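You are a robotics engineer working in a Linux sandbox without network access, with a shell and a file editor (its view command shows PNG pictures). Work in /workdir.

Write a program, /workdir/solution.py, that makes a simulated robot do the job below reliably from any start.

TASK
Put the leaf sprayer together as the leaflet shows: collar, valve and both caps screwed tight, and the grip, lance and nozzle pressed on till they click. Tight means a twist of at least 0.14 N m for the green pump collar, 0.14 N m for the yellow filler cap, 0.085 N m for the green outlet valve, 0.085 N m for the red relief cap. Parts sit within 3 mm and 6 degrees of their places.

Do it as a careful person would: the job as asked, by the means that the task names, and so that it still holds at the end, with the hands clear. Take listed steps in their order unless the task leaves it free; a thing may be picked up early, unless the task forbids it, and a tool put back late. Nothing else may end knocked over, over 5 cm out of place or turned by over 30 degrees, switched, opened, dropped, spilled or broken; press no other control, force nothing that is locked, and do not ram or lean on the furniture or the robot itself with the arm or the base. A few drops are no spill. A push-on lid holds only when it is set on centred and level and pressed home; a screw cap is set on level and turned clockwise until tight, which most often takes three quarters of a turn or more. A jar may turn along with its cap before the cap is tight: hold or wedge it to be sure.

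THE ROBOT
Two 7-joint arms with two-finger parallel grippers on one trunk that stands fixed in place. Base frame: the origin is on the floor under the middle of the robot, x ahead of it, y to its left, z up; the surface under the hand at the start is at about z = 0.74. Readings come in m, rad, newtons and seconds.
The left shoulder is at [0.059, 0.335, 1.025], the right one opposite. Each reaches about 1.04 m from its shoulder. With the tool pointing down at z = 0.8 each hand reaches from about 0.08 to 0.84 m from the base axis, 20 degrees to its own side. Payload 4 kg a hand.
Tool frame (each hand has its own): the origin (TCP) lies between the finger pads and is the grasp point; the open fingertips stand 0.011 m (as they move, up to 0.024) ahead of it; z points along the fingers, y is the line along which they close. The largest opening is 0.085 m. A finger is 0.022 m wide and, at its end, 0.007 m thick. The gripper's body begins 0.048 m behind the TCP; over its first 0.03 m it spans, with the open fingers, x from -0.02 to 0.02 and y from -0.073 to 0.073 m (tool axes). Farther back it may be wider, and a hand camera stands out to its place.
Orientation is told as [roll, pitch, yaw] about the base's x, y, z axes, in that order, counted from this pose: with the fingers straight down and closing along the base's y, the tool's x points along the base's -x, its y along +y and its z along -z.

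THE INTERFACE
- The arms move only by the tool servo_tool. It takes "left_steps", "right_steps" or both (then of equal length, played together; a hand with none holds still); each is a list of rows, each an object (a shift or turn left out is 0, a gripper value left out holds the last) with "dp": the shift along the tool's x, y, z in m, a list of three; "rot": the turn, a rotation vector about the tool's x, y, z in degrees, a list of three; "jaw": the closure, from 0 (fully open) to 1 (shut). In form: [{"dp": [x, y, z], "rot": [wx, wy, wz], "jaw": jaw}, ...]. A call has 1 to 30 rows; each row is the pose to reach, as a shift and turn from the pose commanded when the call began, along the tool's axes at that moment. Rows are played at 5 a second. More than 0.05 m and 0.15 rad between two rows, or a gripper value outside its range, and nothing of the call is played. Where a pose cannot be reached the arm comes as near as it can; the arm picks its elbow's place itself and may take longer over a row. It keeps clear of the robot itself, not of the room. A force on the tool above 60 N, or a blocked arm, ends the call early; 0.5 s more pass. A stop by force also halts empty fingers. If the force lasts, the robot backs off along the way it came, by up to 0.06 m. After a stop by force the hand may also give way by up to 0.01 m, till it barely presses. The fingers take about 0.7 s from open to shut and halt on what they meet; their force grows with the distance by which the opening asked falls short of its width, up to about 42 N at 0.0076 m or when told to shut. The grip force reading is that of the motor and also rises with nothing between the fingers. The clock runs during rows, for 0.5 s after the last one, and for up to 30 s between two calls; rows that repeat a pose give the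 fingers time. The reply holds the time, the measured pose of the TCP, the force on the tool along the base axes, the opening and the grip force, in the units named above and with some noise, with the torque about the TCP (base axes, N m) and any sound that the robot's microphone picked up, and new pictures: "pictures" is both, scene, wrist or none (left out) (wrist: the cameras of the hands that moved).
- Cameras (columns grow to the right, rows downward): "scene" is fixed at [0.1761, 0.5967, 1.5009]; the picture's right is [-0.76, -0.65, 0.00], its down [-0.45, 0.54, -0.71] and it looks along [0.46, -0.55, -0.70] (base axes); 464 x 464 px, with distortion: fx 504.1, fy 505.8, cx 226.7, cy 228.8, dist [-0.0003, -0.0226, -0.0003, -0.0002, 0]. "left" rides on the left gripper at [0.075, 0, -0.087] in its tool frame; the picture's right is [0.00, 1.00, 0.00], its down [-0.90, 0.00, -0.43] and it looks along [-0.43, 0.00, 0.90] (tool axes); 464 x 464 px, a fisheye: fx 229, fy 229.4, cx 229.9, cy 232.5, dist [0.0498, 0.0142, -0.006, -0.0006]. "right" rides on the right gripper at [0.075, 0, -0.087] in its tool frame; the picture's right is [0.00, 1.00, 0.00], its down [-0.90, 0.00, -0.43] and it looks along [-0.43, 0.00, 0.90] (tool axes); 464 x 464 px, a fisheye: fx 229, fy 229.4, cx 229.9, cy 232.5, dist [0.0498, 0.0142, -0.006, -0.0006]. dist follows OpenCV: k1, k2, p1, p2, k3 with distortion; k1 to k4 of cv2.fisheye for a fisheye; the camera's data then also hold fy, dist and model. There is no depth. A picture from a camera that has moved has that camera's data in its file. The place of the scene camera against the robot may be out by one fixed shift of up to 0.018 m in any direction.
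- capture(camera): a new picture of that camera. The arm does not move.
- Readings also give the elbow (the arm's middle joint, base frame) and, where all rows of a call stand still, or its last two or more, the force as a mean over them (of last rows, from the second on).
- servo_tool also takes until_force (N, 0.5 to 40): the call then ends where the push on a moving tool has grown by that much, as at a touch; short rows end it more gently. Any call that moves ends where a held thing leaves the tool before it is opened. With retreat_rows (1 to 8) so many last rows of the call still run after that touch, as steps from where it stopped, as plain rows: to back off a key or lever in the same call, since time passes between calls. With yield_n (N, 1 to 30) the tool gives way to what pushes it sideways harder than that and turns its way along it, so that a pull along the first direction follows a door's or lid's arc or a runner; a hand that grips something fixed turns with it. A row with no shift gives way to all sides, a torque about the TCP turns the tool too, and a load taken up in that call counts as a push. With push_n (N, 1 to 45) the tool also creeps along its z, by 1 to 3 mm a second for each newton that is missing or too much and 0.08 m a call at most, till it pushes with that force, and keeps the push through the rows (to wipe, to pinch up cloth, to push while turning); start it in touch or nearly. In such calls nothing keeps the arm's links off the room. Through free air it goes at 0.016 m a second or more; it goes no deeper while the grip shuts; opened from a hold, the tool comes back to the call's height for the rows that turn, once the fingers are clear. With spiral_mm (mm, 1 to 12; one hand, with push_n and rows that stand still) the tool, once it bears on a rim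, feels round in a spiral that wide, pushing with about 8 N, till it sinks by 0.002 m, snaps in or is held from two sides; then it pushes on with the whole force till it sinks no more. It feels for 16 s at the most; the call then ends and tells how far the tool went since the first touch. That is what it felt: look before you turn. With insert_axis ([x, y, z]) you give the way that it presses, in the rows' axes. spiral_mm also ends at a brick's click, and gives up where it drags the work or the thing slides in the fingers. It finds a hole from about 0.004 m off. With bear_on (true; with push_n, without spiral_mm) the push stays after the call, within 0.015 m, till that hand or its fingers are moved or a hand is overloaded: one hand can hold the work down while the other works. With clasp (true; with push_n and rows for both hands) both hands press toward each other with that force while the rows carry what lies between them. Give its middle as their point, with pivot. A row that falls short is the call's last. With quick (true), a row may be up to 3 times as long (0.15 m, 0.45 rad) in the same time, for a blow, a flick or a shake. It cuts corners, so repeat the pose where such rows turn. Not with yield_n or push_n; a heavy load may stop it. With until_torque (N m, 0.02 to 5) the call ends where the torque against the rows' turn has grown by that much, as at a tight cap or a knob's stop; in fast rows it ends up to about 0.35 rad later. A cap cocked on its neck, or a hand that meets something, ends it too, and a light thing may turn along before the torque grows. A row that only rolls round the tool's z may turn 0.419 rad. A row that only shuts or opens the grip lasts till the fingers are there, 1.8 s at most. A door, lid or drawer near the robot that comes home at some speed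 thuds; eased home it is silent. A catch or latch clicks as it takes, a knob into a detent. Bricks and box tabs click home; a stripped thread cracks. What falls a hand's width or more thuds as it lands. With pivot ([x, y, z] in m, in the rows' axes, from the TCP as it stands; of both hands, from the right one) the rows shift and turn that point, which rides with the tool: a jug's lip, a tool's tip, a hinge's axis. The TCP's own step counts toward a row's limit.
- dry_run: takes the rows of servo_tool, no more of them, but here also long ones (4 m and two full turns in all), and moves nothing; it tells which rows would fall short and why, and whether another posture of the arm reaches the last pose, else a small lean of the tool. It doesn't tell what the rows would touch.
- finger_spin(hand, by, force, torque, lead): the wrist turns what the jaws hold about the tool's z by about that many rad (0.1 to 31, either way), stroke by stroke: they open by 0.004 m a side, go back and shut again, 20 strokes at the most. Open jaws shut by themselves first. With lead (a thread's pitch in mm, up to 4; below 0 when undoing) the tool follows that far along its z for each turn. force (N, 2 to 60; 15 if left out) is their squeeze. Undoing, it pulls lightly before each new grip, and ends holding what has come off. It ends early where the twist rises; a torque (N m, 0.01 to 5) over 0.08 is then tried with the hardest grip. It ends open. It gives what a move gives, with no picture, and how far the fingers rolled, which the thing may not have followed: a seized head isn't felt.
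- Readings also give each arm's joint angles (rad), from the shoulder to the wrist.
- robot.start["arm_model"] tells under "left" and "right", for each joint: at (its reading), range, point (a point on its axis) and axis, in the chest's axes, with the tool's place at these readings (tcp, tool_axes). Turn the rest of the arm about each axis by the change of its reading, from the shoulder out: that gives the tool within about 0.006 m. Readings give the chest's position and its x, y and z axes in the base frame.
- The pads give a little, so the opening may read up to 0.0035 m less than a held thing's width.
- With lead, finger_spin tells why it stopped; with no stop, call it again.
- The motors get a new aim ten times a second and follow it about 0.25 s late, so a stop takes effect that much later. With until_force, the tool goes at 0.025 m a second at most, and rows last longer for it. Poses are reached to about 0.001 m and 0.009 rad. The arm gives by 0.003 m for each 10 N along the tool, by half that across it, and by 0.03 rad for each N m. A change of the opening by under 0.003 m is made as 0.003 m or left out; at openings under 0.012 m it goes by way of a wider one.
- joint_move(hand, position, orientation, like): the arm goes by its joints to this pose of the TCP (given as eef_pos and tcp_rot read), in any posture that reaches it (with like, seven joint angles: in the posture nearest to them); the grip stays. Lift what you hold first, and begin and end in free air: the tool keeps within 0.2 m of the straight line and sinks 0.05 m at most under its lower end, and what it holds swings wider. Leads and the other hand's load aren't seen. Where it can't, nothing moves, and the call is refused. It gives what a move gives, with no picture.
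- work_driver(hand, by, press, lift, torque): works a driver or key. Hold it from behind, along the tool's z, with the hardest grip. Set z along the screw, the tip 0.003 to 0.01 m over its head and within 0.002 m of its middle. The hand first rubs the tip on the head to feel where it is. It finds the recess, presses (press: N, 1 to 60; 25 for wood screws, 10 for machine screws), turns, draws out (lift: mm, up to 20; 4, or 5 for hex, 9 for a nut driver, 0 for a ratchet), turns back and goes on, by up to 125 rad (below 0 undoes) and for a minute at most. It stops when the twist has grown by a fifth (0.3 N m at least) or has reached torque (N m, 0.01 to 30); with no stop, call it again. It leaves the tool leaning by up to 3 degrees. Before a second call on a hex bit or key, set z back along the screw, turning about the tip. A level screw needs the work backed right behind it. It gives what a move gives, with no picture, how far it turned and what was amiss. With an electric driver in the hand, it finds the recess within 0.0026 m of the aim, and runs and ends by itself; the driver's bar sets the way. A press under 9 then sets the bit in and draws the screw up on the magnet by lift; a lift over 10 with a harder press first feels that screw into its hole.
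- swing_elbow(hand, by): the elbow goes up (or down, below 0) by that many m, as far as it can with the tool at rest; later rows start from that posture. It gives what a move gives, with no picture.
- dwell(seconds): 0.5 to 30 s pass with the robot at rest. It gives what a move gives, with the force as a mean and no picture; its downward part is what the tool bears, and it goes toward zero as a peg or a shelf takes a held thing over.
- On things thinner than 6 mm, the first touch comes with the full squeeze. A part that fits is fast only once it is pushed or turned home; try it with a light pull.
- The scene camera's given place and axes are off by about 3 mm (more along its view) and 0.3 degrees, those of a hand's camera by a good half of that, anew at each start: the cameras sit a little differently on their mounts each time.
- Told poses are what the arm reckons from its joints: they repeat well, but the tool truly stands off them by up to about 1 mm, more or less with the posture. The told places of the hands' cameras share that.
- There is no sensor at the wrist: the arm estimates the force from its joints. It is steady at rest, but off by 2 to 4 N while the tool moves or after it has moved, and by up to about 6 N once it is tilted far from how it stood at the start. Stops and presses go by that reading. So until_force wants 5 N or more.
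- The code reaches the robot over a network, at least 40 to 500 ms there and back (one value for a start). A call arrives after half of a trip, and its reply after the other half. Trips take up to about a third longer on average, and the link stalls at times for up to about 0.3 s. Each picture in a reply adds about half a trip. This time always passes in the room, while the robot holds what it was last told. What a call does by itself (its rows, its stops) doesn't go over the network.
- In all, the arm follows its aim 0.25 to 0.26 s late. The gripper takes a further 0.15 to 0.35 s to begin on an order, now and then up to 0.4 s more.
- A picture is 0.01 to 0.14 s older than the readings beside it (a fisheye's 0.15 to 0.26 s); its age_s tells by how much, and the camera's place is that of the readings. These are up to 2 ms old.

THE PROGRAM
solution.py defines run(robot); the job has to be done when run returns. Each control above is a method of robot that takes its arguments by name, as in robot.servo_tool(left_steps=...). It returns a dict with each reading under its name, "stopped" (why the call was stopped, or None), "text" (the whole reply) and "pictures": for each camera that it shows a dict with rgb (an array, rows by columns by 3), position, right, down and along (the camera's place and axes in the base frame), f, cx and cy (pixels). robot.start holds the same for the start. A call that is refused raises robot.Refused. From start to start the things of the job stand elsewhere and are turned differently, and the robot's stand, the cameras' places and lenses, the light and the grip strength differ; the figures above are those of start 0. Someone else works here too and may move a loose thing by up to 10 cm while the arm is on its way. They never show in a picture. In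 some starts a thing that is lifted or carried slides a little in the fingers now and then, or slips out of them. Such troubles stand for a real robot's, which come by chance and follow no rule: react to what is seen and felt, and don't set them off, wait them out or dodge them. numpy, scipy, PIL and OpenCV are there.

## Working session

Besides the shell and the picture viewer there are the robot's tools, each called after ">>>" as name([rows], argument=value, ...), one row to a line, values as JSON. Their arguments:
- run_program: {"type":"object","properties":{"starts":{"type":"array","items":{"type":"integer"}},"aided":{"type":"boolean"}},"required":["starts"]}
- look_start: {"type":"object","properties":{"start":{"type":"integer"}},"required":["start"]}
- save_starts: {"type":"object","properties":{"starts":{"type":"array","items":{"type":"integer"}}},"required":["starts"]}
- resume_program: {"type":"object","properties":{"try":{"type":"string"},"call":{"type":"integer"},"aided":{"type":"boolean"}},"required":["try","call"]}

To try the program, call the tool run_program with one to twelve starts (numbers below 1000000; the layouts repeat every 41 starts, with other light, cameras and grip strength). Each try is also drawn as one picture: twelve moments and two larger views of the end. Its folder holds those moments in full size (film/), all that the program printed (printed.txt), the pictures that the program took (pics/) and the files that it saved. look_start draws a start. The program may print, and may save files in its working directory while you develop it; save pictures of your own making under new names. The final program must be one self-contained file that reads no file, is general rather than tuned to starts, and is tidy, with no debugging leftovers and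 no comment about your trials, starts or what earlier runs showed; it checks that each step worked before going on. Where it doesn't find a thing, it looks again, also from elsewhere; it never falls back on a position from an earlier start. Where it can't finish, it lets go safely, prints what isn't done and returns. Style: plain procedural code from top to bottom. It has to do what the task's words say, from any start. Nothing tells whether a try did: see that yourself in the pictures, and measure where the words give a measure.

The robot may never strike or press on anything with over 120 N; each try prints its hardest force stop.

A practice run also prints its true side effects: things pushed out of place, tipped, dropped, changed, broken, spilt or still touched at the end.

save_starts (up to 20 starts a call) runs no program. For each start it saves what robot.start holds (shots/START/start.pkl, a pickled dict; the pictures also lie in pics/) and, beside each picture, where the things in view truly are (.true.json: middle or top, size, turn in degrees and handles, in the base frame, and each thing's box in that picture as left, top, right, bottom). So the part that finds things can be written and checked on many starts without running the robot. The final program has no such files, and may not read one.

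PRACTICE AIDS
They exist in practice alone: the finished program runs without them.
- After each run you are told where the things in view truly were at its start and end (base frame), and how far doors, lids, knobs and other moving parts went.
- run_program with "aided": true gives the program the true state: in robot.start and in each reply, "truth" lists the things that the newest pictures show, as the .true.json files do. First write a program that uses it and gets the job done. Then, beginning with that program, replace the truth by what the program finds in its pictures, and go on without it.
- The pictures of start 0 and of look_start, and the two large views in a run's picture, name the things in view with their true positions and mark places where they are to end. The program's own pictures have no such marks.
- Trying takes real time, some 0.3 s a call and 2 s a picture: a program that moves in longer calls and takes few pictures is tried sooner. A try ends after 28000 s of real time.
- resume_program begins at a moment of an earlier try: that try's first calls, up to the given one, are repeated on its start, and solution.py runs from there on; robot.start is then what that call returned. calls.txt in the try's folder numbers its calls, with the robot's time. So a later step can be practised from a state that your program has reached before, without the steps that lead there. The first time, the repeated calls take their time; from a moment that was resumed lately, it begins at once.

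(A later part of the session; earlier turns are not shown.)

View /tmp/m.png

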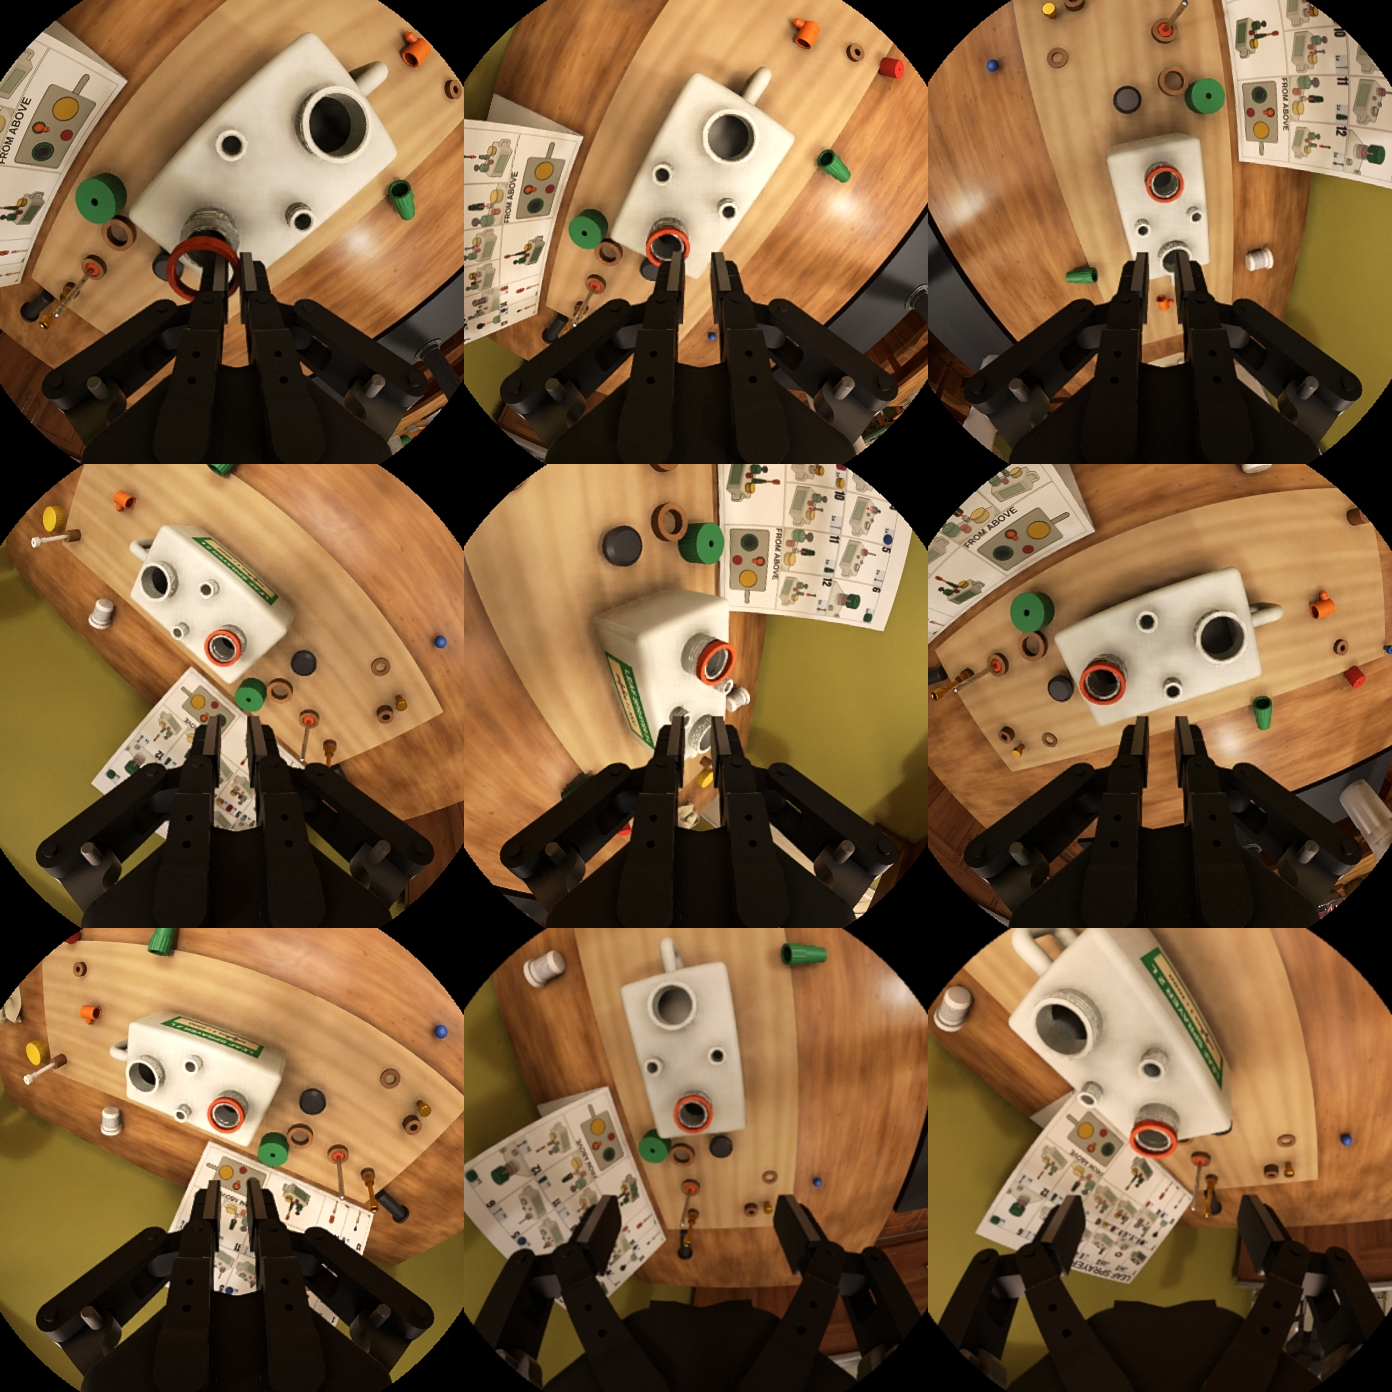

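View /tmp/m2.png

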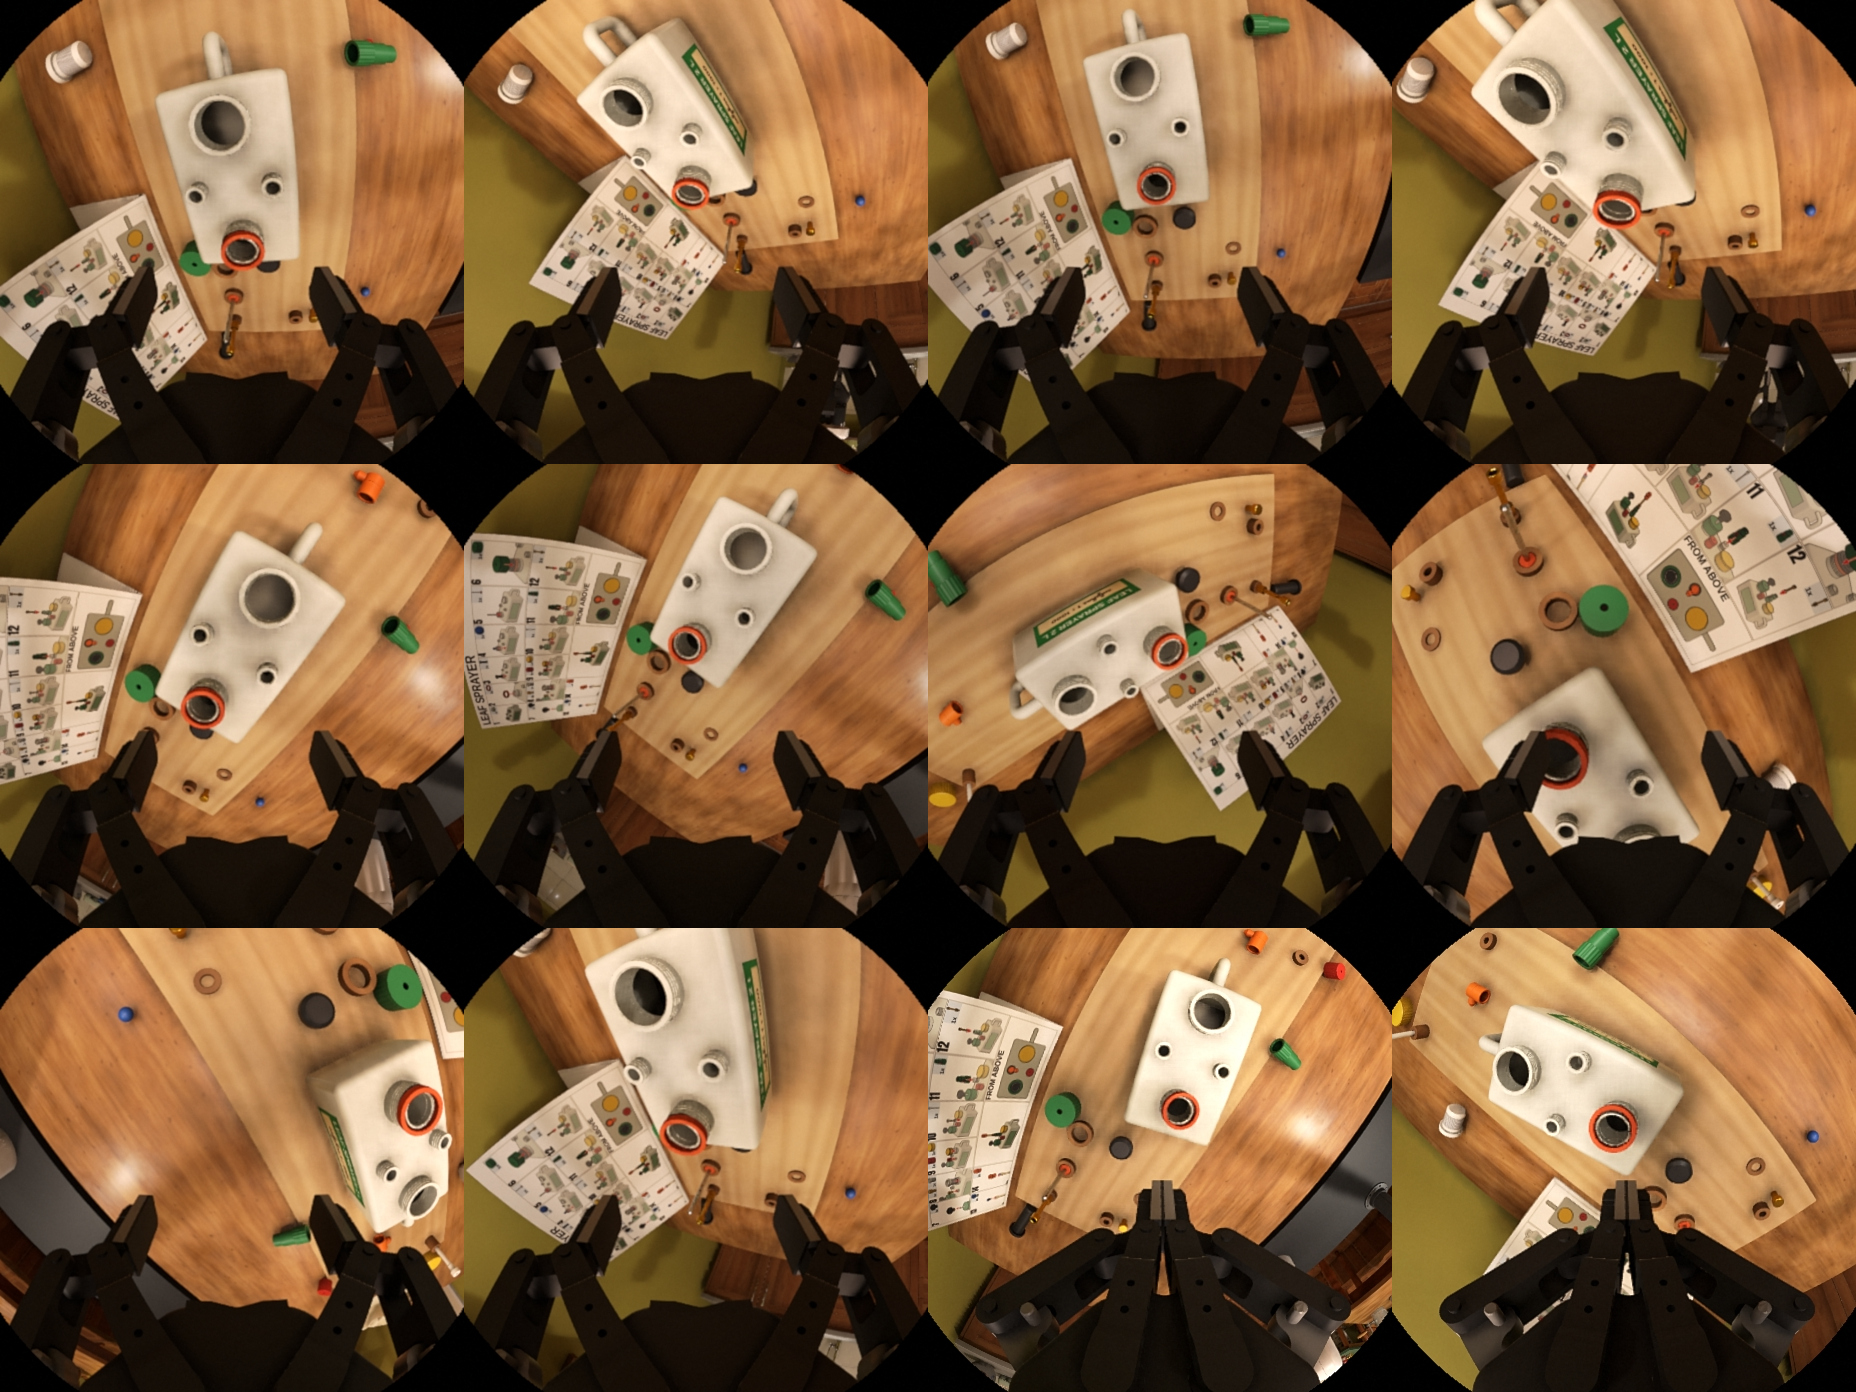

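```bash
cd /workdir; cat src/a_const.py src/g_look.py
```

```text
"""Puts the leaf sprayer together as its leaflet shows.

Lengths are in mm and angles in degrees; only joint angles are in rad. A pose is a 4 x 4 matrix.
A part's own frame has its origin in the middle of its lower end and its z along its axis.
"""
import functools
import itertools
from types import SimpleNamespace

import cv2
import numpy as np
from scipy import ndimage
from scipy.spatial.transform import Rotation

X, Y, Z = np.eye(3)
DOWNWARD = np.diag([-1.0, 1.0, -1.0, 1.0])
HANDS = ("left", "right")
NOTHING = np.zeros((0, 16))

SHOULDER = np.array([60.0, 330.0, 1025.0])
UPPER_ARM, FOREARM, WRIST_TO_TCP, REACH = 420.8, 314.3, 309.5, 718
JOINT_LIMITS = np.array([2.0, 2.1, 2.9, 2.45, 2.3, 1.95, 2.85])
JOINT_STIFFNESS = 1.16e6  # N mm per rad
FULL_OPENING = 85.2
CAMERA = np.array([75.0, 0.0, -87.0])

TABLE_TOP, BOARD_TOP, TANK_HEIGHT = 740.0, 748.6, 95.0
SHELF_FRONT, SHELF_BOTTOM = 555, 1450  # no nearer and no lower than this are the shelf and the lamp over the table
CRUISING_HEIGHTS = np.array([125, 160, 200, 240, 280, 302, 340])  # above the table
HOVER, PUSH = 16, 50  # how high above its neck a part is looked at; how far one is pushed out of a tight spot
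THREAD_LEAD, FREE_TURN = 3, 700  # mm a turn; the degrees that a cap goes before it begins to bind
TANK_WEIGHT, TANK_HOLD = 3, 0.018  # N; the twist in N m that friction holds the tank against, for each N on it

# The stands that the board has for some of the parts, from its middle: x, y, radius, height.
STANDS = {"barrel": (60, 180, 21, 20), "plunger": (60, 260, 19, 10), "grip": (-60, 330, 14, 14),
          "poppet": (-100, 250, 15, 5), "dip tube": (100, -350, 13, 30), "lance": (70, 340, 13, 20),
          "filter": (-100, -280, 13, 10)}

# The tank's necks: x, y, and their turned sections as for the parts.
PUMP, FILLER, RELIEF, OUTLET = (0, 58), (0, -60), (-36, 0), (36, 0)
NECKS = {PUMP: [(95, 115, 21.5), (115, 122, 16.75)], FILLER: [(95, 113, 25)],
         RELIEF: [(95, 112, 9.5)], OUTLET: [(95, 112, 9.5)]}
BORES = {PUMP: (120.9, 14.3), FILLER: (111.9, 20.4), RELIEF: (109.6, 6.1), OUTLET: (109.6, 6.1)}

# The parts in the leaflet's order.
#   sections: turned sections (from z, to z, radius[, radius at the upper end]); colours: one for each section
#   holes: rims (z, radius) in the end faces
#   width, bands: the opening at which the fingers hold it, and the stretches of its axis where they may
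#   neck, mouth, rest: where it goes, the height at which it meets its partner, the height at which it comes to rest
#   drop: how far it may fall when it is let go; home: its height once it is screwed or pressed on
#   twist: the least twist in N m, for those that are screwed on
PARTS = {
    "seal": dict(sections=[(0, 8, 21.5)], colours=["coral"], holes=[(0, 17.5), (8, 17.5)],
                 width=8, bands=[(0, 8)], neck=PUMP, mouth=122, rest=115.2, drop=7.5),
    "barrel": dict(sections=[(0, 88, 13.75), (88, 96, 21)], colours=["black"] * 2, holes=[(96, 11.8)],
                   width=42, bands=[(88, 96)], neck=PUMP, mouth=123, rest=35.4, drop=6),
    "ball": dict(sections=[(0, 18.8, 9.4)], colours=["blue"], holes=[],
                 width=19, bands=[(5.4, 13.4)], neck=PUMP, mouth=131.4, rest=39, drop=91),
    "plunger": dict(sections=[(0, 11, 10.5), (11, 107, 4), (107, 109, 4, 2.5)], colours=["coral", None, None], holes=[],
                    width=8, bands=[(75, 107)], neck=PUMP, mouth=131.4, rest=57.9, drop=7),
    "collar": dict(sections=[(0, 33, 26.7)], colours=["green"], holes=[(0, 22), (33, 4.7)],
                   width=54, bands=[(0, 33)], neck=PUMP, mouth=167, rest=110.9, drop=1, home=104.9, twist=0.14),
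    "grip": dict(sections=[(0, 14, 9.5), (14, 24, 20), (24, 29, 20, 15)], colours=["black"] * 3, holes=[],
                 width=40, bands=[(14, 24)], neck=PUMP, mouth=167, rest=156, drop=0, home=154.9),
    "poppet": dict(sections=[(0, 18, 5.5), (18, 28, 9.5)], colours=["brass"] * 2, holes=[],
                   width=19, bands=[(18, 28)], neck=RELIEF, mouth=112, rest=93.4, drop=4),
    "strainer": dict(sections=[(0, 3, 18, 20), (3, 42, 20), (42, 52, 25)], colours=["white"] * 3, holes=[(52, 17.5)],
                     width=50, bands=[(42, 52)], neck=FILLER, mouth=113, rest=70.4, drop=5),
    "red cap": dict(sections=[(0, 28, 14.75)], colours=["red"], holes=[(0, 10.25), (28, 2)],
                    width=30, bands=[(0, 28)], neck=RELIEF, mouth=122, rest=106.4, drop=1, home=100.4, twist=0.085),
    "yellow cap": dict(sections=[(0, 27, 29.5)], colours=["yellow"], holes=[(0, 25.25)],
                       width=59, bands=[(0, 27)], neck=FILLER, mouth=123, rest=107, drop=1, home=100.9, twist=0.14),
    "dip tube": dict(sections=[(0, 80, 4.5), (80, 96, 5.6), (96, 106, 9.5)], colours=["white"] * 3, holes=[(106, 2.5)],
                     width=19, bands=[(96, 106)], neck=OUTLET, mouth=112, rest=15.4, drop=4),
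    "valve": dict(sections=[(0, 20, 15), (20, 24, 15, 12.6), (24, 45, 12.6), (45, 59, 10.6)], colours=["green"] * 4,
                  holes=[(0, 10.7), (59, 5.2)],
                  width=21, bands=[(45, 59)], neck=OUTLET, mouth=122, rest=105.9, drop=1, home=99.9, twist=0.085),
    "lance": dict(sections=[(0, 12, 4.75), (12, 29, 9), (29, 75, 4.5), (75, 89, 8)], colours=["brass"] * 4,
                  holes=[(89, 5)],
                  width=16, bands=[(75, 89)], neck=OUTLET, mouth=159, rest=147.9, drop=0, home=146.9),
    "filter": dict(sections=[(0, 11, 4.3), (11, 19, 7.9)], colours=[None, "blue"], holes=[(19, 2)],
                   width=16, bands=[(11, 19)], neck=OUTLET, mouth=236, rest=224.9, drop=1),
    "nozzle": dict(sections=[(0, 32, 12), (32, 34, 12, 10)], colours=["orange"] * 2, holes=[(0, 8.5)],
                   width=24, bands=[(0, 32), (0, 17)], neck=OUTLET, mouth=244, rest=230.6, drop=0, home=225),
}

# The nozzle's spout points along its x: the height of the spout's axis, and its sections.
SPOUT_HEIGHT, SPOUT = 26, [(10, 21, 6.5), (21, 26, 6.5, 3)]

# The valve's button: how far it stands out from the axis, from z, to z.
BUTTON = 20, 32, 44

# Colours by hue, saturation and value against the tank's white: a shade has the colour where all terms are above 0.
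COLOURS = {
    "red": lambda h, s, v: [(h + 14) / 5, (13 - h) / 4, (s - 0.33) / 0.1, (v - 0.1) / 0.1],
    "coral": lambda h, s, v: [(h - 4) / 4, (21 - h) / 4, (s + 0.3 * v - 0.74) / 0.1, (v - 0.12) / 0.1],
    "orange": lambda h, s, v: [(h - 11) / 4, (31 - h) / 4, (s + 0.45 * v - h / 100 - 0.73) / 0.1, (v - 0.15) / 0.1],
    "brass": lambda h, s, v: [(h + 35 * s - 56) / 4, (h - 15 - 15 * np.minimum(v, 1)) / 4, (72 - h) / 5,
                              (s - 0.13) / 0.1, (v - 0.1) / 0.1],
    "yellow": lambda h, s, v: [(h + 20 * s - 48) / 4, (58 - h) / 5, (s + 0.3 * v - 0.73) / 0.1, (v - 0.15) / 0.1],
    "green": lambda h, s, v: [(h - 65) / 15, (170 - h) / 15, (s - 0.15) / 0.1, (v - 0.04) / 0.05],
    "blue": lambda h, s, v: [(h - 200) / 10, (262 - h) / 10, (s - 0.18) / 0.1, (v - 0.12) / 0.1],
    "black": lambda h, s, v: [(np.maximum(0.55 - 0.58 * s, 0.22) - v) / 0.1],
    "white": lambda h, s, v: [(0.52 - s - 0.33 * np.minimum(v, 1)) / 0.1, (v - 0.33) / 0.1],
}

state = SimpleNamespace()


# ---------------------------------------------------------------- looking round

def photograph(hand):
    return developed(hand, state.robot.capture(camera=hand)["pictures"][hand])


def view(target, distance, hands=HANDS, unlike=(), slopes=(0, 180)):
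    """Takes a hand to where it sees the target, if possible not as in the pictures unlike. Gives a list of pictures."""
    for _ in range(2):
        choice = viewpoint(np.array(target, float), distance, hands, [camera(p)[:3, 3] for p in unlike], slopes)
        if choice and attempt(travel, *choice):
            return [photograph(choice[0])]
    return []


def track_tank(picture, others=()):
    """Updates the tank's pose from a picture that shows it about where it was, or at one of the others. False if not.

    A view from the side tells the distance badly, so it serves only to check that the tank has stood still.
    """
    things, held = assembly(), carried()
    starts = [shifted(T, (BOARD_TOP - T[2, 3]) * Z) for T in (state.tank, *others)]
    fits = [fit(things, T, [picture], held, [6, 6, 0.7, 0.1, 0.1, 4], reaches=(10, 6, 3, 2, 1.5)) for T in starts]
    score, T = max(((support(things, T, [picture], held), T) for T in fits), key=lambda f: f[0])
    if angle(camera(picture)[:3, 2], -Z) > 45 and not others:
        T = fit(things, starts[0], [picture], held, [0.2, 0.2, 0.7, 0.05, 0.05, 0.2], reaches=(3, 2, 1.5))
        if support(things, T, [picture], held) < score - 0.15:
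            return False
    if score > 0.45:
        state.tank = pose(T[:3, 3]) @ turn(Z, heading(T[:3, 0]))
    return score > 0.45


def find_tank(hands=HANDS):
    """Looks for the tank from high above, from one place after the other. Gives the last picture."""
    pictures = []
    for target in ((600, -50), (560, -200), (560, 150), (700, -100), (480, 0)):
        pictures += view((*target, BOARD_TOP + TANK_HEIGHT), 200, hands, pictures)
        T = search_tank(pictures) if pictures else None
        if T is not None:
            state.tank = T
            return pictures[-1]
    raise Trouble("the tank is not to be seen")


def calibrate(hand):
    """Looks at the tank from three sides to learn the camera's white and its true place on the hand."""
    pictures = []
    for _ in range(3):
        pictures += view(carry(state.tank, 115 * Z), 55, [hand], pictures)
        if pictures and not track_tank(pictures[-1]):
            raise Trouble("the tank is not where it was")
    if len(pictures) > 1:
        balance_white(pictures)
        state.tank = fit(assembly(), shifted(state.tank, (BOARD_TOP - state.tank[2, 3]) * Z), pictures, NOTHING,
                         [6, 6, 0.05, 0.05, 0.05, 4], reaches=(6, 4, 3, 2, 1.5, 1.5), with_camera=True)
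    return pictures


def survey():
    """Finds the tank, the board under it and the loose parts."""
    first = [developed(hand, state.reading["pictures"][hand]) for hand in HANDS]
    for picture in first:
        state.white[picture.hand] = np.float32([1.04, 1, 0.93]) * np.percentile(picture.rgb[..., 0], 97)
    state.tank = search_tank(first)
    if state.tank is None:
        find_tank()
    state.board = state.tank
    state.at_work = "left"
    for hand, side in (("right", -1), ("left", 1)):
        for _ in range(3):
            try:
                state.album += calibrate(hand)
                break
            except Trouble:
                find_tank()
        if gap(state.board, state.tank)[0] < 12:
            state.board = state.tank
        for x, y in ((130, 90), (70, 330), (-130, 330), (-150, 90)):
            state.album += view(carry(state.board, (x, side * y, 0)), 210, [hand])
    search_parts(list(PARTS), state.album)


def spot(name, place, distance):
    """Looks at a place, not as in the last picture, and searches the last pictures for a part. True if it is found."""
    pictures = view((*place[:2], floor_under(place)), distance, unlike=state.album[-1:])
    state.album += pictures
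    if pictures:
        track_tank(pictures[0])
    search_parts([name], state.album[-3:])
    return name in state.loose


def search_round(name, near):
    """Looks for a part in ever wider circles round a place. True if it is found, and seen again from elsewhere."""
    state.loose.pop(name, None)
    state.album, state.lost[name] = [], near
    places = [near] * 2 + [carry(state.board, (x, y, 0)) for x in (-150, 110, -300) for y in (-330, -110, 110, 330)]
    for place in sorted(places, key=lambda p: np.linalg.norm(p - near)):
        if spot(name, place, 190) and spot(name, middle(name, state.loose.pop(name)), 130):
            return True
    state.misses[name] = []
    return False


def look_closely(name, picture):
    """Measures a loose part anew in a picture from nearby. False if it is not about where it was."""
    T, things, blockers = state.loose[name], {name: np.eye(4)}, screens(name)
    earlier = [p for p in best_views(name, T, state.album, 3) if support(things, T, [p], blockers) > 0.4]
    state.album.append(picture)
    upright = [pose(middle(name, T) - height(name) / 2 * Z)] if T[2, 2] < 0.97 else []
    T = max((measure(name, U, [picture] + earlier) for U in [T] + upright), key=lambda f: f[0])[1]
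    T = fit(things, T, [picture], blockers, [1.5, 1.5, 0.1, 0.3, 0.3, 3], pose(middle(name, T)), (3, 2, 1.5))
    if support(things, T, [picture], blockers) + overlap(name, T, picture, blockers) / 2 < 0.58:
        return False
    state.loose[name] = spun_like(name, T, state.loose[name])
    return True


def look_in_hand(hand, picture, margin):
    """Measures how the part sits in the fingers. That it has slid, or also tipped, has to fit better by the margin."""
    name, H = state.held[hand]
    tool, things, swivel = measured(hand), {name: np.eye(4)}, 0.1 if name == "ball" else 1
    level = unit(np.cross(tool[:3, 1], Z))
    contact = pose(carry(tool, (tip(opening(hand)) - 6) * Z), np.c_[level, tool[:3, 1], np.cross(level, tool[:3, 1])])
    away, best = unit(middle(name, tool @ H) - camera(picture)[:3, 3]), -1
    for slack, reaches in (([0.3, 0.5, 1, 0.3 * swivel, 0.3 * swivel, swivel], (3, 2, 1.5)),
                           ([1.5, 1, 1.5, 0.1, 0.1, swivel], (9, 6, 4, 3, 2, 1.5)),
                           ([3, 1, 4, swivel, 9 * swivel, 3 * swivel], (16, 12, 9, 6, 4, 3, 2, 1.5))):
        T = fit(things, tool @ H, [picture], NOTHING, slack, contact, reaches)
        score = max(support(things, shifted(T, by * away), [picture], NOTHING, False) for by in (0, 2))
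        if score > best + margin:
            state.held[hand] = name, spun_like(name, inverse(tool) @ T, H)
        best = max(best, score)


def relocate_tank(hands=HANDS):
    """Looks at the tank from above where it was, and searches for it if it is not there. Gives a picture of it."""
    pictures = view(carry(state.tank, 115 * Z), 110, hands)
    return pictures[0] if pictures and track_tank(pictures[0]) else find_tank(hands)


def look_at_rod(pictures):
    """The plunger leans in the barrel till the collar is on: measures which way. False if it is not there."""
    things, foot = {"plunger": np.eye(4)}, state.tank @ on_neck("plunger", PARTS["plunger"]["rest"]) @ pose(5 * Z)
    blockers = placed(state.tank, tank_solids("plunger"))
    leans = [(way, lean) for lean in (0.5, 2, 3.5, 5, 6.5, 8)
             for way in np.linspace(0, 360, int(4 * lean), endpoint=False)]
    poses = [foot @ turn(Z, way) @ turn(Y, lean) @ pose(-5 * Z) for way, lean in leans]
    poses = sorted(poses, key=lambda T: -support(things, T, pictures, blockers))[:5]
    poses = [fit(things, T, pictures, blockers, [0.4, 0.4, 1, 2, 2, 0.1], foot, (3, 2, 1.5)) for T in poses]
    score, T = max(((support(things, T, pictures, blockers), T) for T in poses), key=lambda f: f[0])
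    state.mounted["plunger"] = inverse(state.tank) @ T
    return score > 0.33


def look_at_spout(hand):
    """Measures from above, with the other hand's camera, which way the held nozzle points.

    A nozzle that is taken lying may roll between the fingers, and they hide its spout from their own camera.
    """
    name, H = state.held[hand]
    T, things, state.at_work = measured(hand) @ H, {name: np.eye(4)}, other(hand)
    pictures = view(carry(T, (12, 0, SPOUT_HEIGHT)), 70, [other(hand)], slopes=(0, 0))
    if pictures:
        fits = [fit(things, T @ turn(Z, by), pictures, NOTHING, [2, 2, 1, 0.5, 0.5, 10]) for by in range(-24, 25, 12)]
        score, U = max(((support(things, U, pictures, NOTHING), U) for U in fits), key=lambda f: f[0])
        if score > 0.45:
            state.held[hand] = name, H @ turn(Z, heading(T[:3, :3].T @ U[:3, 0]))
    park(other(hand))
    state.at_work = hand


def look_at_seat(name, pictures):
    """Whether the pictures show a part sitting on its neck, level and low enough."""
    things, blockers = {name: np.eye(4)}, placed(state.tank, tank_solids(name))
    seat = state.tank @ state.mounted[name]
    T = fit(things, seat, pictures, blockers, [0.5, 0.5, 4, 1.5, 1.5, 10], seat @ pose(height(name) / 2 * Z))
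    return support(things, T, pictures, blockers) > 0.38 and -7 < T[2, 3] - seat[2, 3] < 4.5 and angle(T[:3, 2], Z) < 12
```

```bash
cd /workdir; cat src/h_plan.py src/c_world.py
```

```text
# ---------------------------------------------------------------- choosing grasps

def band_grasps(name, z0, z1, width, lean, depth):
    """The shallowest grasps at this lean that touch half, three quarters and all of a band, with their prices."""
    full, across = min(z1 - z0 - 1, 16), depth * np.sin(np.radians(lean))
    axis, wanted = np.arange(z0 + 0.25, z1, 0.5)[:, None] * Z, [max(share * full, 4.5) for share in (0.5, 0.75, 1)]
    solids = part_hull(name)[:-len(SPOUT) if name == "nozzle" else None]
    levels = np.arange(z0 - 8, z1 + 8) if abs(lean) > 90 or z1 < height(name) / 1.9 else np.arange(z1 + 8, z0 - 8, -1)
    for level in levels:
        G = pose((-across, 17.55 * (name == "seal"), level)) @ turn(Y, lean) @ DOWNWARD @ pose(-tip(width) * Z)
        x, _, z = carry(inverse(G), axis).T
        contact = 0.5 * ((abs(x) < 10) & (z < tip(width) - 0.5) & (z > tip(width) - 36)).sum()
        if wanted and contact >= wanted[0]:
            wanted = [length for length in wanted if length > contact]
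            if all(clearance(solids, carry(G, hand_shape(width + 1)[1]) + by * Z, 1) > -0.1 for by in (-1, 1)):
                price = 5 * max(1 - contact / full, 0) + abs(lean) / 16 + (depth == 1)
                yield SimpleNamespace(price=price, lean=lean, pose=G, width=width)


@functools.lru_cache(None)
def grasps(name):
    """The ways to hold a part, cheapest first: the tool's lean, its pose in the part's frame, and its opening.

    The seal is pinched by its wall, all else across its axis.
    """
    found = []
    for lean in [0] + [sign * a for a in (4, 8, 16, 24, 34, 45, 56, 68, 80, 90, 120, 135, 150) for sign in (1, -1)]:
        for depth in (1, 4, 7, 11) if abs(lean) > 30 else (4,):
            for band in PARTS[name]["bands"]:
                found += band_grasps(name, *band, PARTS[name]["width"], lean, depth)
    return sorted([g for g in found if name != "seal" or abs(g.lean) < 30], key=lambda g: g.price)


@functools.lru_cache(None)
def odd_grasps(name):
    """Ways to hold a part that serve only to get it out of a tight spot: by any of its sections, or end to end."""
    found, length = [], round(height(name))
    if name in ("seal", "ball"):
        return found
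    for z0, z1, radius in (s for s in PARTS[name]["sections"] if len(s) == 3):
        for z in np.arange(z0, z1 - 7, 20):
            for lean in (0, 24, -24, 56, -56, 90, -90, 120, -120):
                found += list(band_grasps(name, z, min(z + 20, z1), round(2 * radius), lean, 3))[-1:]
    if length < 65:
        G = pose(length / 2 * Z) @ turn(X, 90) @ DOWNWARD @ pose((4 - tip(length)) * Z)
        found.append(SimpleNamespace(price=7, lean=90, pose=G, width=length))
    return sorted(found, key=lambda g: g.price)


def backed(T, by):
    return T @ pose(-by * Z)


def slant(tool):
    return angle(tool[:3, 2], -Z)


def crowding(T, width, extra, solids, own=NOTHING, bold=False):
    """A price for how near the hand comes to things as it opens by extra at T and backs away; None if it touches."""
    shut, wide = (hand_shape(width + by, 0 if bold else 4)[1] for by in (1, extra))
    floor, things = solids[:2], solids[2:]
    room = 8
    for U, points in ((T, shut), (T, wide), (backed(T, 18), wide), (backed(T, 40), wide)):
        seen = carry(U, points)
        if clearance(floor, seen, 2) < 0.7 or clearance(own, seen, 2) < (-0.2 if points is shut else 1.5):
            return None
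        room = min(room, clearance(things, seen, 8))
        if room < (0 if bold else 1.2):
            return None
    return (8 - room) / (2 if bold else 5)


def spins(T, G):
    """The grasp G turned round the axis of a part at T: turns and tool poses, without those from below."""
    lying = abs(T[2, 2]) < 0.8
    for spin in heading(-T[2, :3]) * lying + np.arange(0, 360, 15):
        tool = T @ turn(Z, spin) @ G
        if tool[2, 2] < 0.1:
            yield spin, tool


def placings(hand, G, width, targets):
    """The tool poses within reach that bring a part, held in the grasp G, to one of the targets."""
    found = [SimpleNamespace(target=t, spin=spin, tool=tool, width=width, q=posture(hand, tool), checked=False)
             for t in targets for spin, tool in ([(0, t.pose @ G)] if t.fixed else spins(t.pose, G))]
    return [place for place in found if place.q is not None]


def room_to_place(hand, place, solids):
    """The price of the crowding where a part is set down; None if the hand cannot do it."""
    tool, rise = place.tool, place.target.rise
    if reachable(hand, [tool, backed(tool, 45), shifted(tool, rise * Z)]) is None:
        return None
    for up in np.arange(10, rise, 15):
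        if clearance(solids, carry(shifted(tool, up * Z), hand_shape(place.width)[1]), 3) < 2:
            return None
    return crowding(tool, place.width, 7, solids)


def best_placing(hand, places, q, solids, limit=np.inf):
    """The price and the placing that is cheapest from the posture q; no placing if none is under the limit."""
    best = None
    for price, place in sorted(((effort(hand, p.q, q) + p.target.price, p) for p in places), key=lambda p: p[0]):
        if price >= limit:
            break
        if not place.checked:
            place.checked, place.crowding = True, room_to_place(hand, place, solids)
        if place.crowding is not None and price + place.crowding < limit:
            limit, best = price + place.crowding, place
    return limit, best


def plan_move(name, choices, targets, bold):
    """The best hand, grasp and opening with which to take a loose part to one of the targets, or None.

    A target tells the part's lowest pose, the height that it is lowered from, a price, and whether its turn is fixed.
    A bold plan does without the room that is otherwise kept in reserve.
    """
    P, solids, best, limit = state.loose[name], obstacles(name), None, np.inf
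    own, sided = placed(P, part_hull(name)), name == "nozzle"
    for grasp in choices:
        if grasp.price + 0.5 >= limit:
            continue
        tools = [(spin, tool) for spin, tool in spins(P, grasp.pose) if slant(tool) < 66]
        for hand in HANDS:
            base = grasp.price + 0.8 * (state.at_work == other(hand))
            picks = [(spin, tool, posture(hand, tool, beyond=0.8 * bold)) for spin, tool in tools]
            picks = [(base + effort(hand, q) + slant(tool) / 25, spin, tool, q)
                     for spin, tool, q in picks if q is not None]
            places, taken = None, 0
            for price, spin, tool, q in sorted(picks, key=lambda p: p[0]):
                if taken == (8 if sided else 2) or price >= limit:
                    break
                if reachable(hand, [tool, backed(tool, 45), shifted(tool, 35 * Z)], 0.8 * bold) is None:
                    continue
                G = turn(Z, spin) @ grasp.pose
                if sided or places is None:
                    places = placings(hand, G, grasp.width, targets)
                for extra in (16, 9) if places else ():
                    tight = crowding(tool, grasp.width, extra, solids, own, bold)
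                    if tight is not None:
                        taken, price = taken + 1, price + tight + (extra < 16)
                        rest, place = best_placing(hand, places, q, solids, limit - price)
                        if place:
                            limit = price + rest
                            best = SimpleNamespace(hand=hand, grasp=G, width=grasp.width, extra=extra, targets=targets)
                        break
    return best


def plan_place(hand, targets):
    """The best placing for what the hand holds, or None."""
    name, H = state.held[hand]
    return best_placing(hand, placings(hand, inverse(H), state.width, targets), joints(hand), obstacles(name))[1]


def neck_targets(name):
    part = PARTS[name]
    low = (part["rest"] if "twist" in part else part.get("home", part["rest"])) + part["drop"]
    return [SimpleNamespace(pose=state.tank @ on_neck(name, low), rise=part["mouth"] + HOVER - low, price=0,
                            fixed=name == "nozzle", final=True)]


def free_places(count):
    """Clear spots on the table or the board, in front of the tank where both arms reach."""
    things = obstacles()[2:]
    places = [np.array([x, y, floor_under((x, y, 0))]) for x in range(400, 620, 20) for y in range(-300, 301, 25)]
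    places = [p for p in places if len(set(floors_near(p, 50))) == 1 and p[2] <= BOARD_TOP]
    room = np.minimum(distances(things, np.array(places) + 10 * Z).min(0), 110)
    merits = room - [np.hypot(p[0] - 480, p[1]) / 8 for p in places]
    chosen = []
    for k in np.argsort(-merits):
        if len(chosen) < count and all(np.linalg.norm(places[k] - p) > 90 for p in chosen):
            chosen.append(places[k])
    return chosen


def stopovers(name, lying):
    """Targets at which a part can be set down, to be taken up again in a better grasp."""
    radius = max(s[2] for s in PARTS[name]["sections"])
    if lying:
        poses = [(at_rest(name, (90, radius + up), place, yaw), up / 3)
                 for place in free_places(2) for yaw in (130, 180, 230) for up in (1, 9)]
    else:
        poses = [(pose(place + Z), 0) for place in free_places(3)]
    return [SimpleNamespace(pose=T, rise=2 * HOVER, price=price, fixed=False, final=False) for T, price in poses]


def plan_fetch(name):
    """A plan that takes a loose part to its neck, or else to a stopover; None if there is none."""
    upright, lying = stopovers(name, False), stopovers(name, True)
    tries = [(grasps, targets, bold) for bold in (False, True) for targets in (neck_targets(name), upright, lying)]
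    for choices, targets, bold in tries + [(odd_grasps, lying + upright, True)]:
        plan = plan_move(name, choices(name), targets, bold)
        if plan:
            return plan
    return None


def pushing_tools(hand, point, way, own):
    """Poses of the shut hand, upright ones first, with its fingertips just behind a part and as low as the point."""
    points = hand_shape(0, 1)[1]
    for lean, swing_by, yaw in itertools.product((0, 22, 44), (0, 50, -50), range(0, 360, 45)):
        hinge = turn(Z, swing_by)[:3, :3] @ np.cross(outward(hand, point), Z)
        T = pose(point) @ turn(hinge, lean) @ turn(Z, heading(way) + yaw) @ DOWNWARD @ pose(-tip(0) * Z)
        T = shifted(T, (point[2] - carry(T, points)[:, 2].min()) * Z)
        if (lean or not swing_by) and posture(hand, shifted(T, -20 * way), beyond=0.8) is not None:
            starts = (shifted(T, -back * way) for back in range(12, 90, 3))
            yield from itertools.islice((U for U in starts if clearance(own, carry(U, points), 2) > 1.5), 1)


def plan_push(name):
    """The hand, and its first and last pose, to push a part to where it lies freer and nearer; or None."""
    P, solids, points = state.loose[name], obstacles(name), hand_shape(0, 1)[1]
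    body, own, centre = carry(P, part_skin(name)), placed(P, part_hull(name)), middle(name, P)
    room = min(clearance(solids, body + 2 * Z), 1.5) - 1
    ways = [turn(Z, a)[:3, 0] for a in range(0, 360, 15)]
    ways = [way for way in ways if all(clearance(solids, body + 2 * Z + far * way) > room for far in (8, 20, 35, PUSH))]
    merits = [clearance(solids[2:], body + PUSH * way, 60) - np.hypot(*(centre + PUSH * way - 500 * X)[:2]) / 3
              for way in ways]
    for way in (ways[k] for k in np.argsort(merits)[::-1]):
        for share, up, hand in itertools.product((0.5, 0.15, 0.85), (2.5, 11), HANDS):
            point = np.r_[carry(P, share * height(name) * Z)[:2], body[:, 2].min() + up]
            for start in pushing_tools(hand, point, way, own) if point[2] < body[:, 2].max() - 4 else ():
                end = shifted(start, (PUSH + 3) * way)
                tools = [backed(start, 45), backed(start, 20), start, *line(start, end, 12), backed(end, 45)]
                if (reachable(hand, tools, 0.8) is not None and clearance(own, carry(backed(start, 20), points), 2) > 1
                        and all(clearance(solids, carry(T, points), 2) > 1.2 for T in tools)):
                    return SimpleNamespace(hand=hand, start=start, end=end)
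    return None


def plan_stroke(name):
    """The best hand and grasp to turn a cap, the turn at which to begin, and how far the hand can go clockwise."""
    P, solids, best = state.tank @ on_neck(name, PARTS[name]["home"]), obstacles(name), None
    for grasp in grasps(name):
        base = grasp.price + abs(grasp.lean) / 16
        if abs(grasp.lean) > 30 or best and base + 1 >= best.price:
            continue
        tools = [P @ turn(Z, yaw) @ grasp.pose for yaw in range(0, 360, 10)]
        postures = {hand: [reachable(hand, [tool, backed(tool, 40)]) for tool in tools] for hand in HANDS}
        clear = [any(postures[hand][k] is not None for hand in HANDS)
                 and all(clearance(solids, carry(tool, hand_shape(grasp.width + extra)[1]), 4) > 3 for extra in (0, 9))
                 for k, tool in enumerate(tools)]
        for hand in HANDS:
            arc = []
            for k in range(72, -1, -1):
                q = postures[hand][k % 36]
                usable = q is not None and abs(q[5]) > 0.4 and clear[k % 36] and k > 0
                if arc and not (usable and abs(q - arc[-1][1]).max() < 0.4):
                    span = 10 * (arc[0][0] - arc[-1][0])
                    price = base + 300 / (span + 1) + 0.8 * (state.at_work == other(hand))
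                    if span >= 30 and (not best or price < best.price):
                        best = SimpleNamespace(price=price, hand=hand, grasp=grasp.pose, yaw=10 * arc[0][0], span=span)
                    arc = []
                if usable:
                    arc.append((k, q))
    return best


# ---------------------------------------------------------------- what stands on the table

def height(name):
    return PARTS[name]["sections"][-1][1]


def middle(name, T):
    return carry(T, height(name) / 2 * Z)


def spun_like(name, T, like):
    """The pose T of a part; a round one is turned about its axis to be as near as it can to the pose like."""
    return T if name == "nozzle" else T @ turn(Z, heading(T[:3, :3].T @ like[:3, 0]))


def turned_pieces(name):
    """The frame, the section and the colour of each turned piece of a part."""
    pieces = [(np.eye(4), s, colour or "plain") for s, colour in zip(PARTS[name]["sections"], PARTS[name]["colours"])]
    return pieces + [(pose(SPOUT_HEIGHT * Z) @ turn(Y, 90), s, "orange") for s in SPOUT if name == "nozzle"]


@functools.lru_cache(None)
def part_solids(name):
    if name == "seal":
        return np.vstack([placed(turn(Z, a), box(17.5, 21.3, -3, 3, 0, 8)) for a in range(0, 360, 15)])
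    return np.vstack([placed(frame, cylinder((s[2] + s[-1]) / 2, s[0], s[1])) for frame, s, _ in turned_pieces(name)])


def part_hull(name):
    """The solids of a part that a hand keeps clear of. The valve's button may point any way."""
    return np.vstack([part_solids(name), cylinder(*BUTTON) if name == "valve" else NOTHING])


@functools.lru_cache(None)
def part_skin(name):
    return skin(part_solids(name), 6)


def tank_solids(skip=None):
    """The tank with all that is on it so far, in its own frame."""
    solids = [box(-60, 60, -100, 100, 0, TANK_HEIGHT), box(-8, 8, -152, -100, 24, 88)]
    solids += [cylinder(r, z0, z1, *neck) for neck, sections in NECKS.items() for z0, z1, r in sections]
    return np.vstack(solids + [placed(T, part_hull(name)) for name, T in state.mounted.items() if name != skip])


def stands(skip=None, grow=0):
    solids = [cylinder(r + grow, -8, h, x, y) for name, (x, y, r, h) in STANDS.items() if name != skip]
    return placed(state.board, solids)


def leaflet():
    return placed(state.board @ pose((178, 0, -9)) @ turn(Y, 28), box(0, 60, 25, 495, -20, 315))


def screens(name):
    """What may hide this part from a camera: the leaflet, the stands, the tank and the other parts."""
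    others = [placed(T, part_hull(n)) for n, T in state.loose.items() if n != name]
    return np.vstack([leaflet(), stands(), placed(state.tank, tank_solids(name))] + others)


def slab(top):
    """A solid that covers the whole table up to this height."""
    return box(200, 1200, -1200, 1200, 600, top)


def floors():
    return np.vstack([slab(TABLE_TOP), placed(state.board, box(-150, 150, -400, 400, -20, 0))])


def obstacles(skip=None):
    """All that the hands keep clear of. Till the tank is found, that is the whole space where it may stand."""
    if state.tank is None:
        return np.array([slab(TABLE_TOP), box(400, 900, -600, 600, 600, TABLE_TOP + 140),
                         box(770, 1100, -100, 600, 600, 1020)])
    return np.vstack([floors(), screens(skip)])


def floor_under(point):
    """The height of the table, the board or the tank's top at this place."""
    if (abs(carry(inverse(state.tank), point)[:2]) < [60, 100]).all():
        return BOARD_TOP + TANK_HEIGHT
    return BOARD_TOP if (abs(carry(inverse(state.board), point)[:2]) < [150, 400]).all() else TABLE_TOP


def floors_near(point, radius=12):
    return [floor_under(point + radius * d) for d in (X, -X, Y, -Y)]


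def on_neck(name, z):
    """The pose in the tank's frame of a part that stands on its neck at this height."""
    return pose((*PARTS[name]["neck"], z)) @ turn(Z, 180)
```

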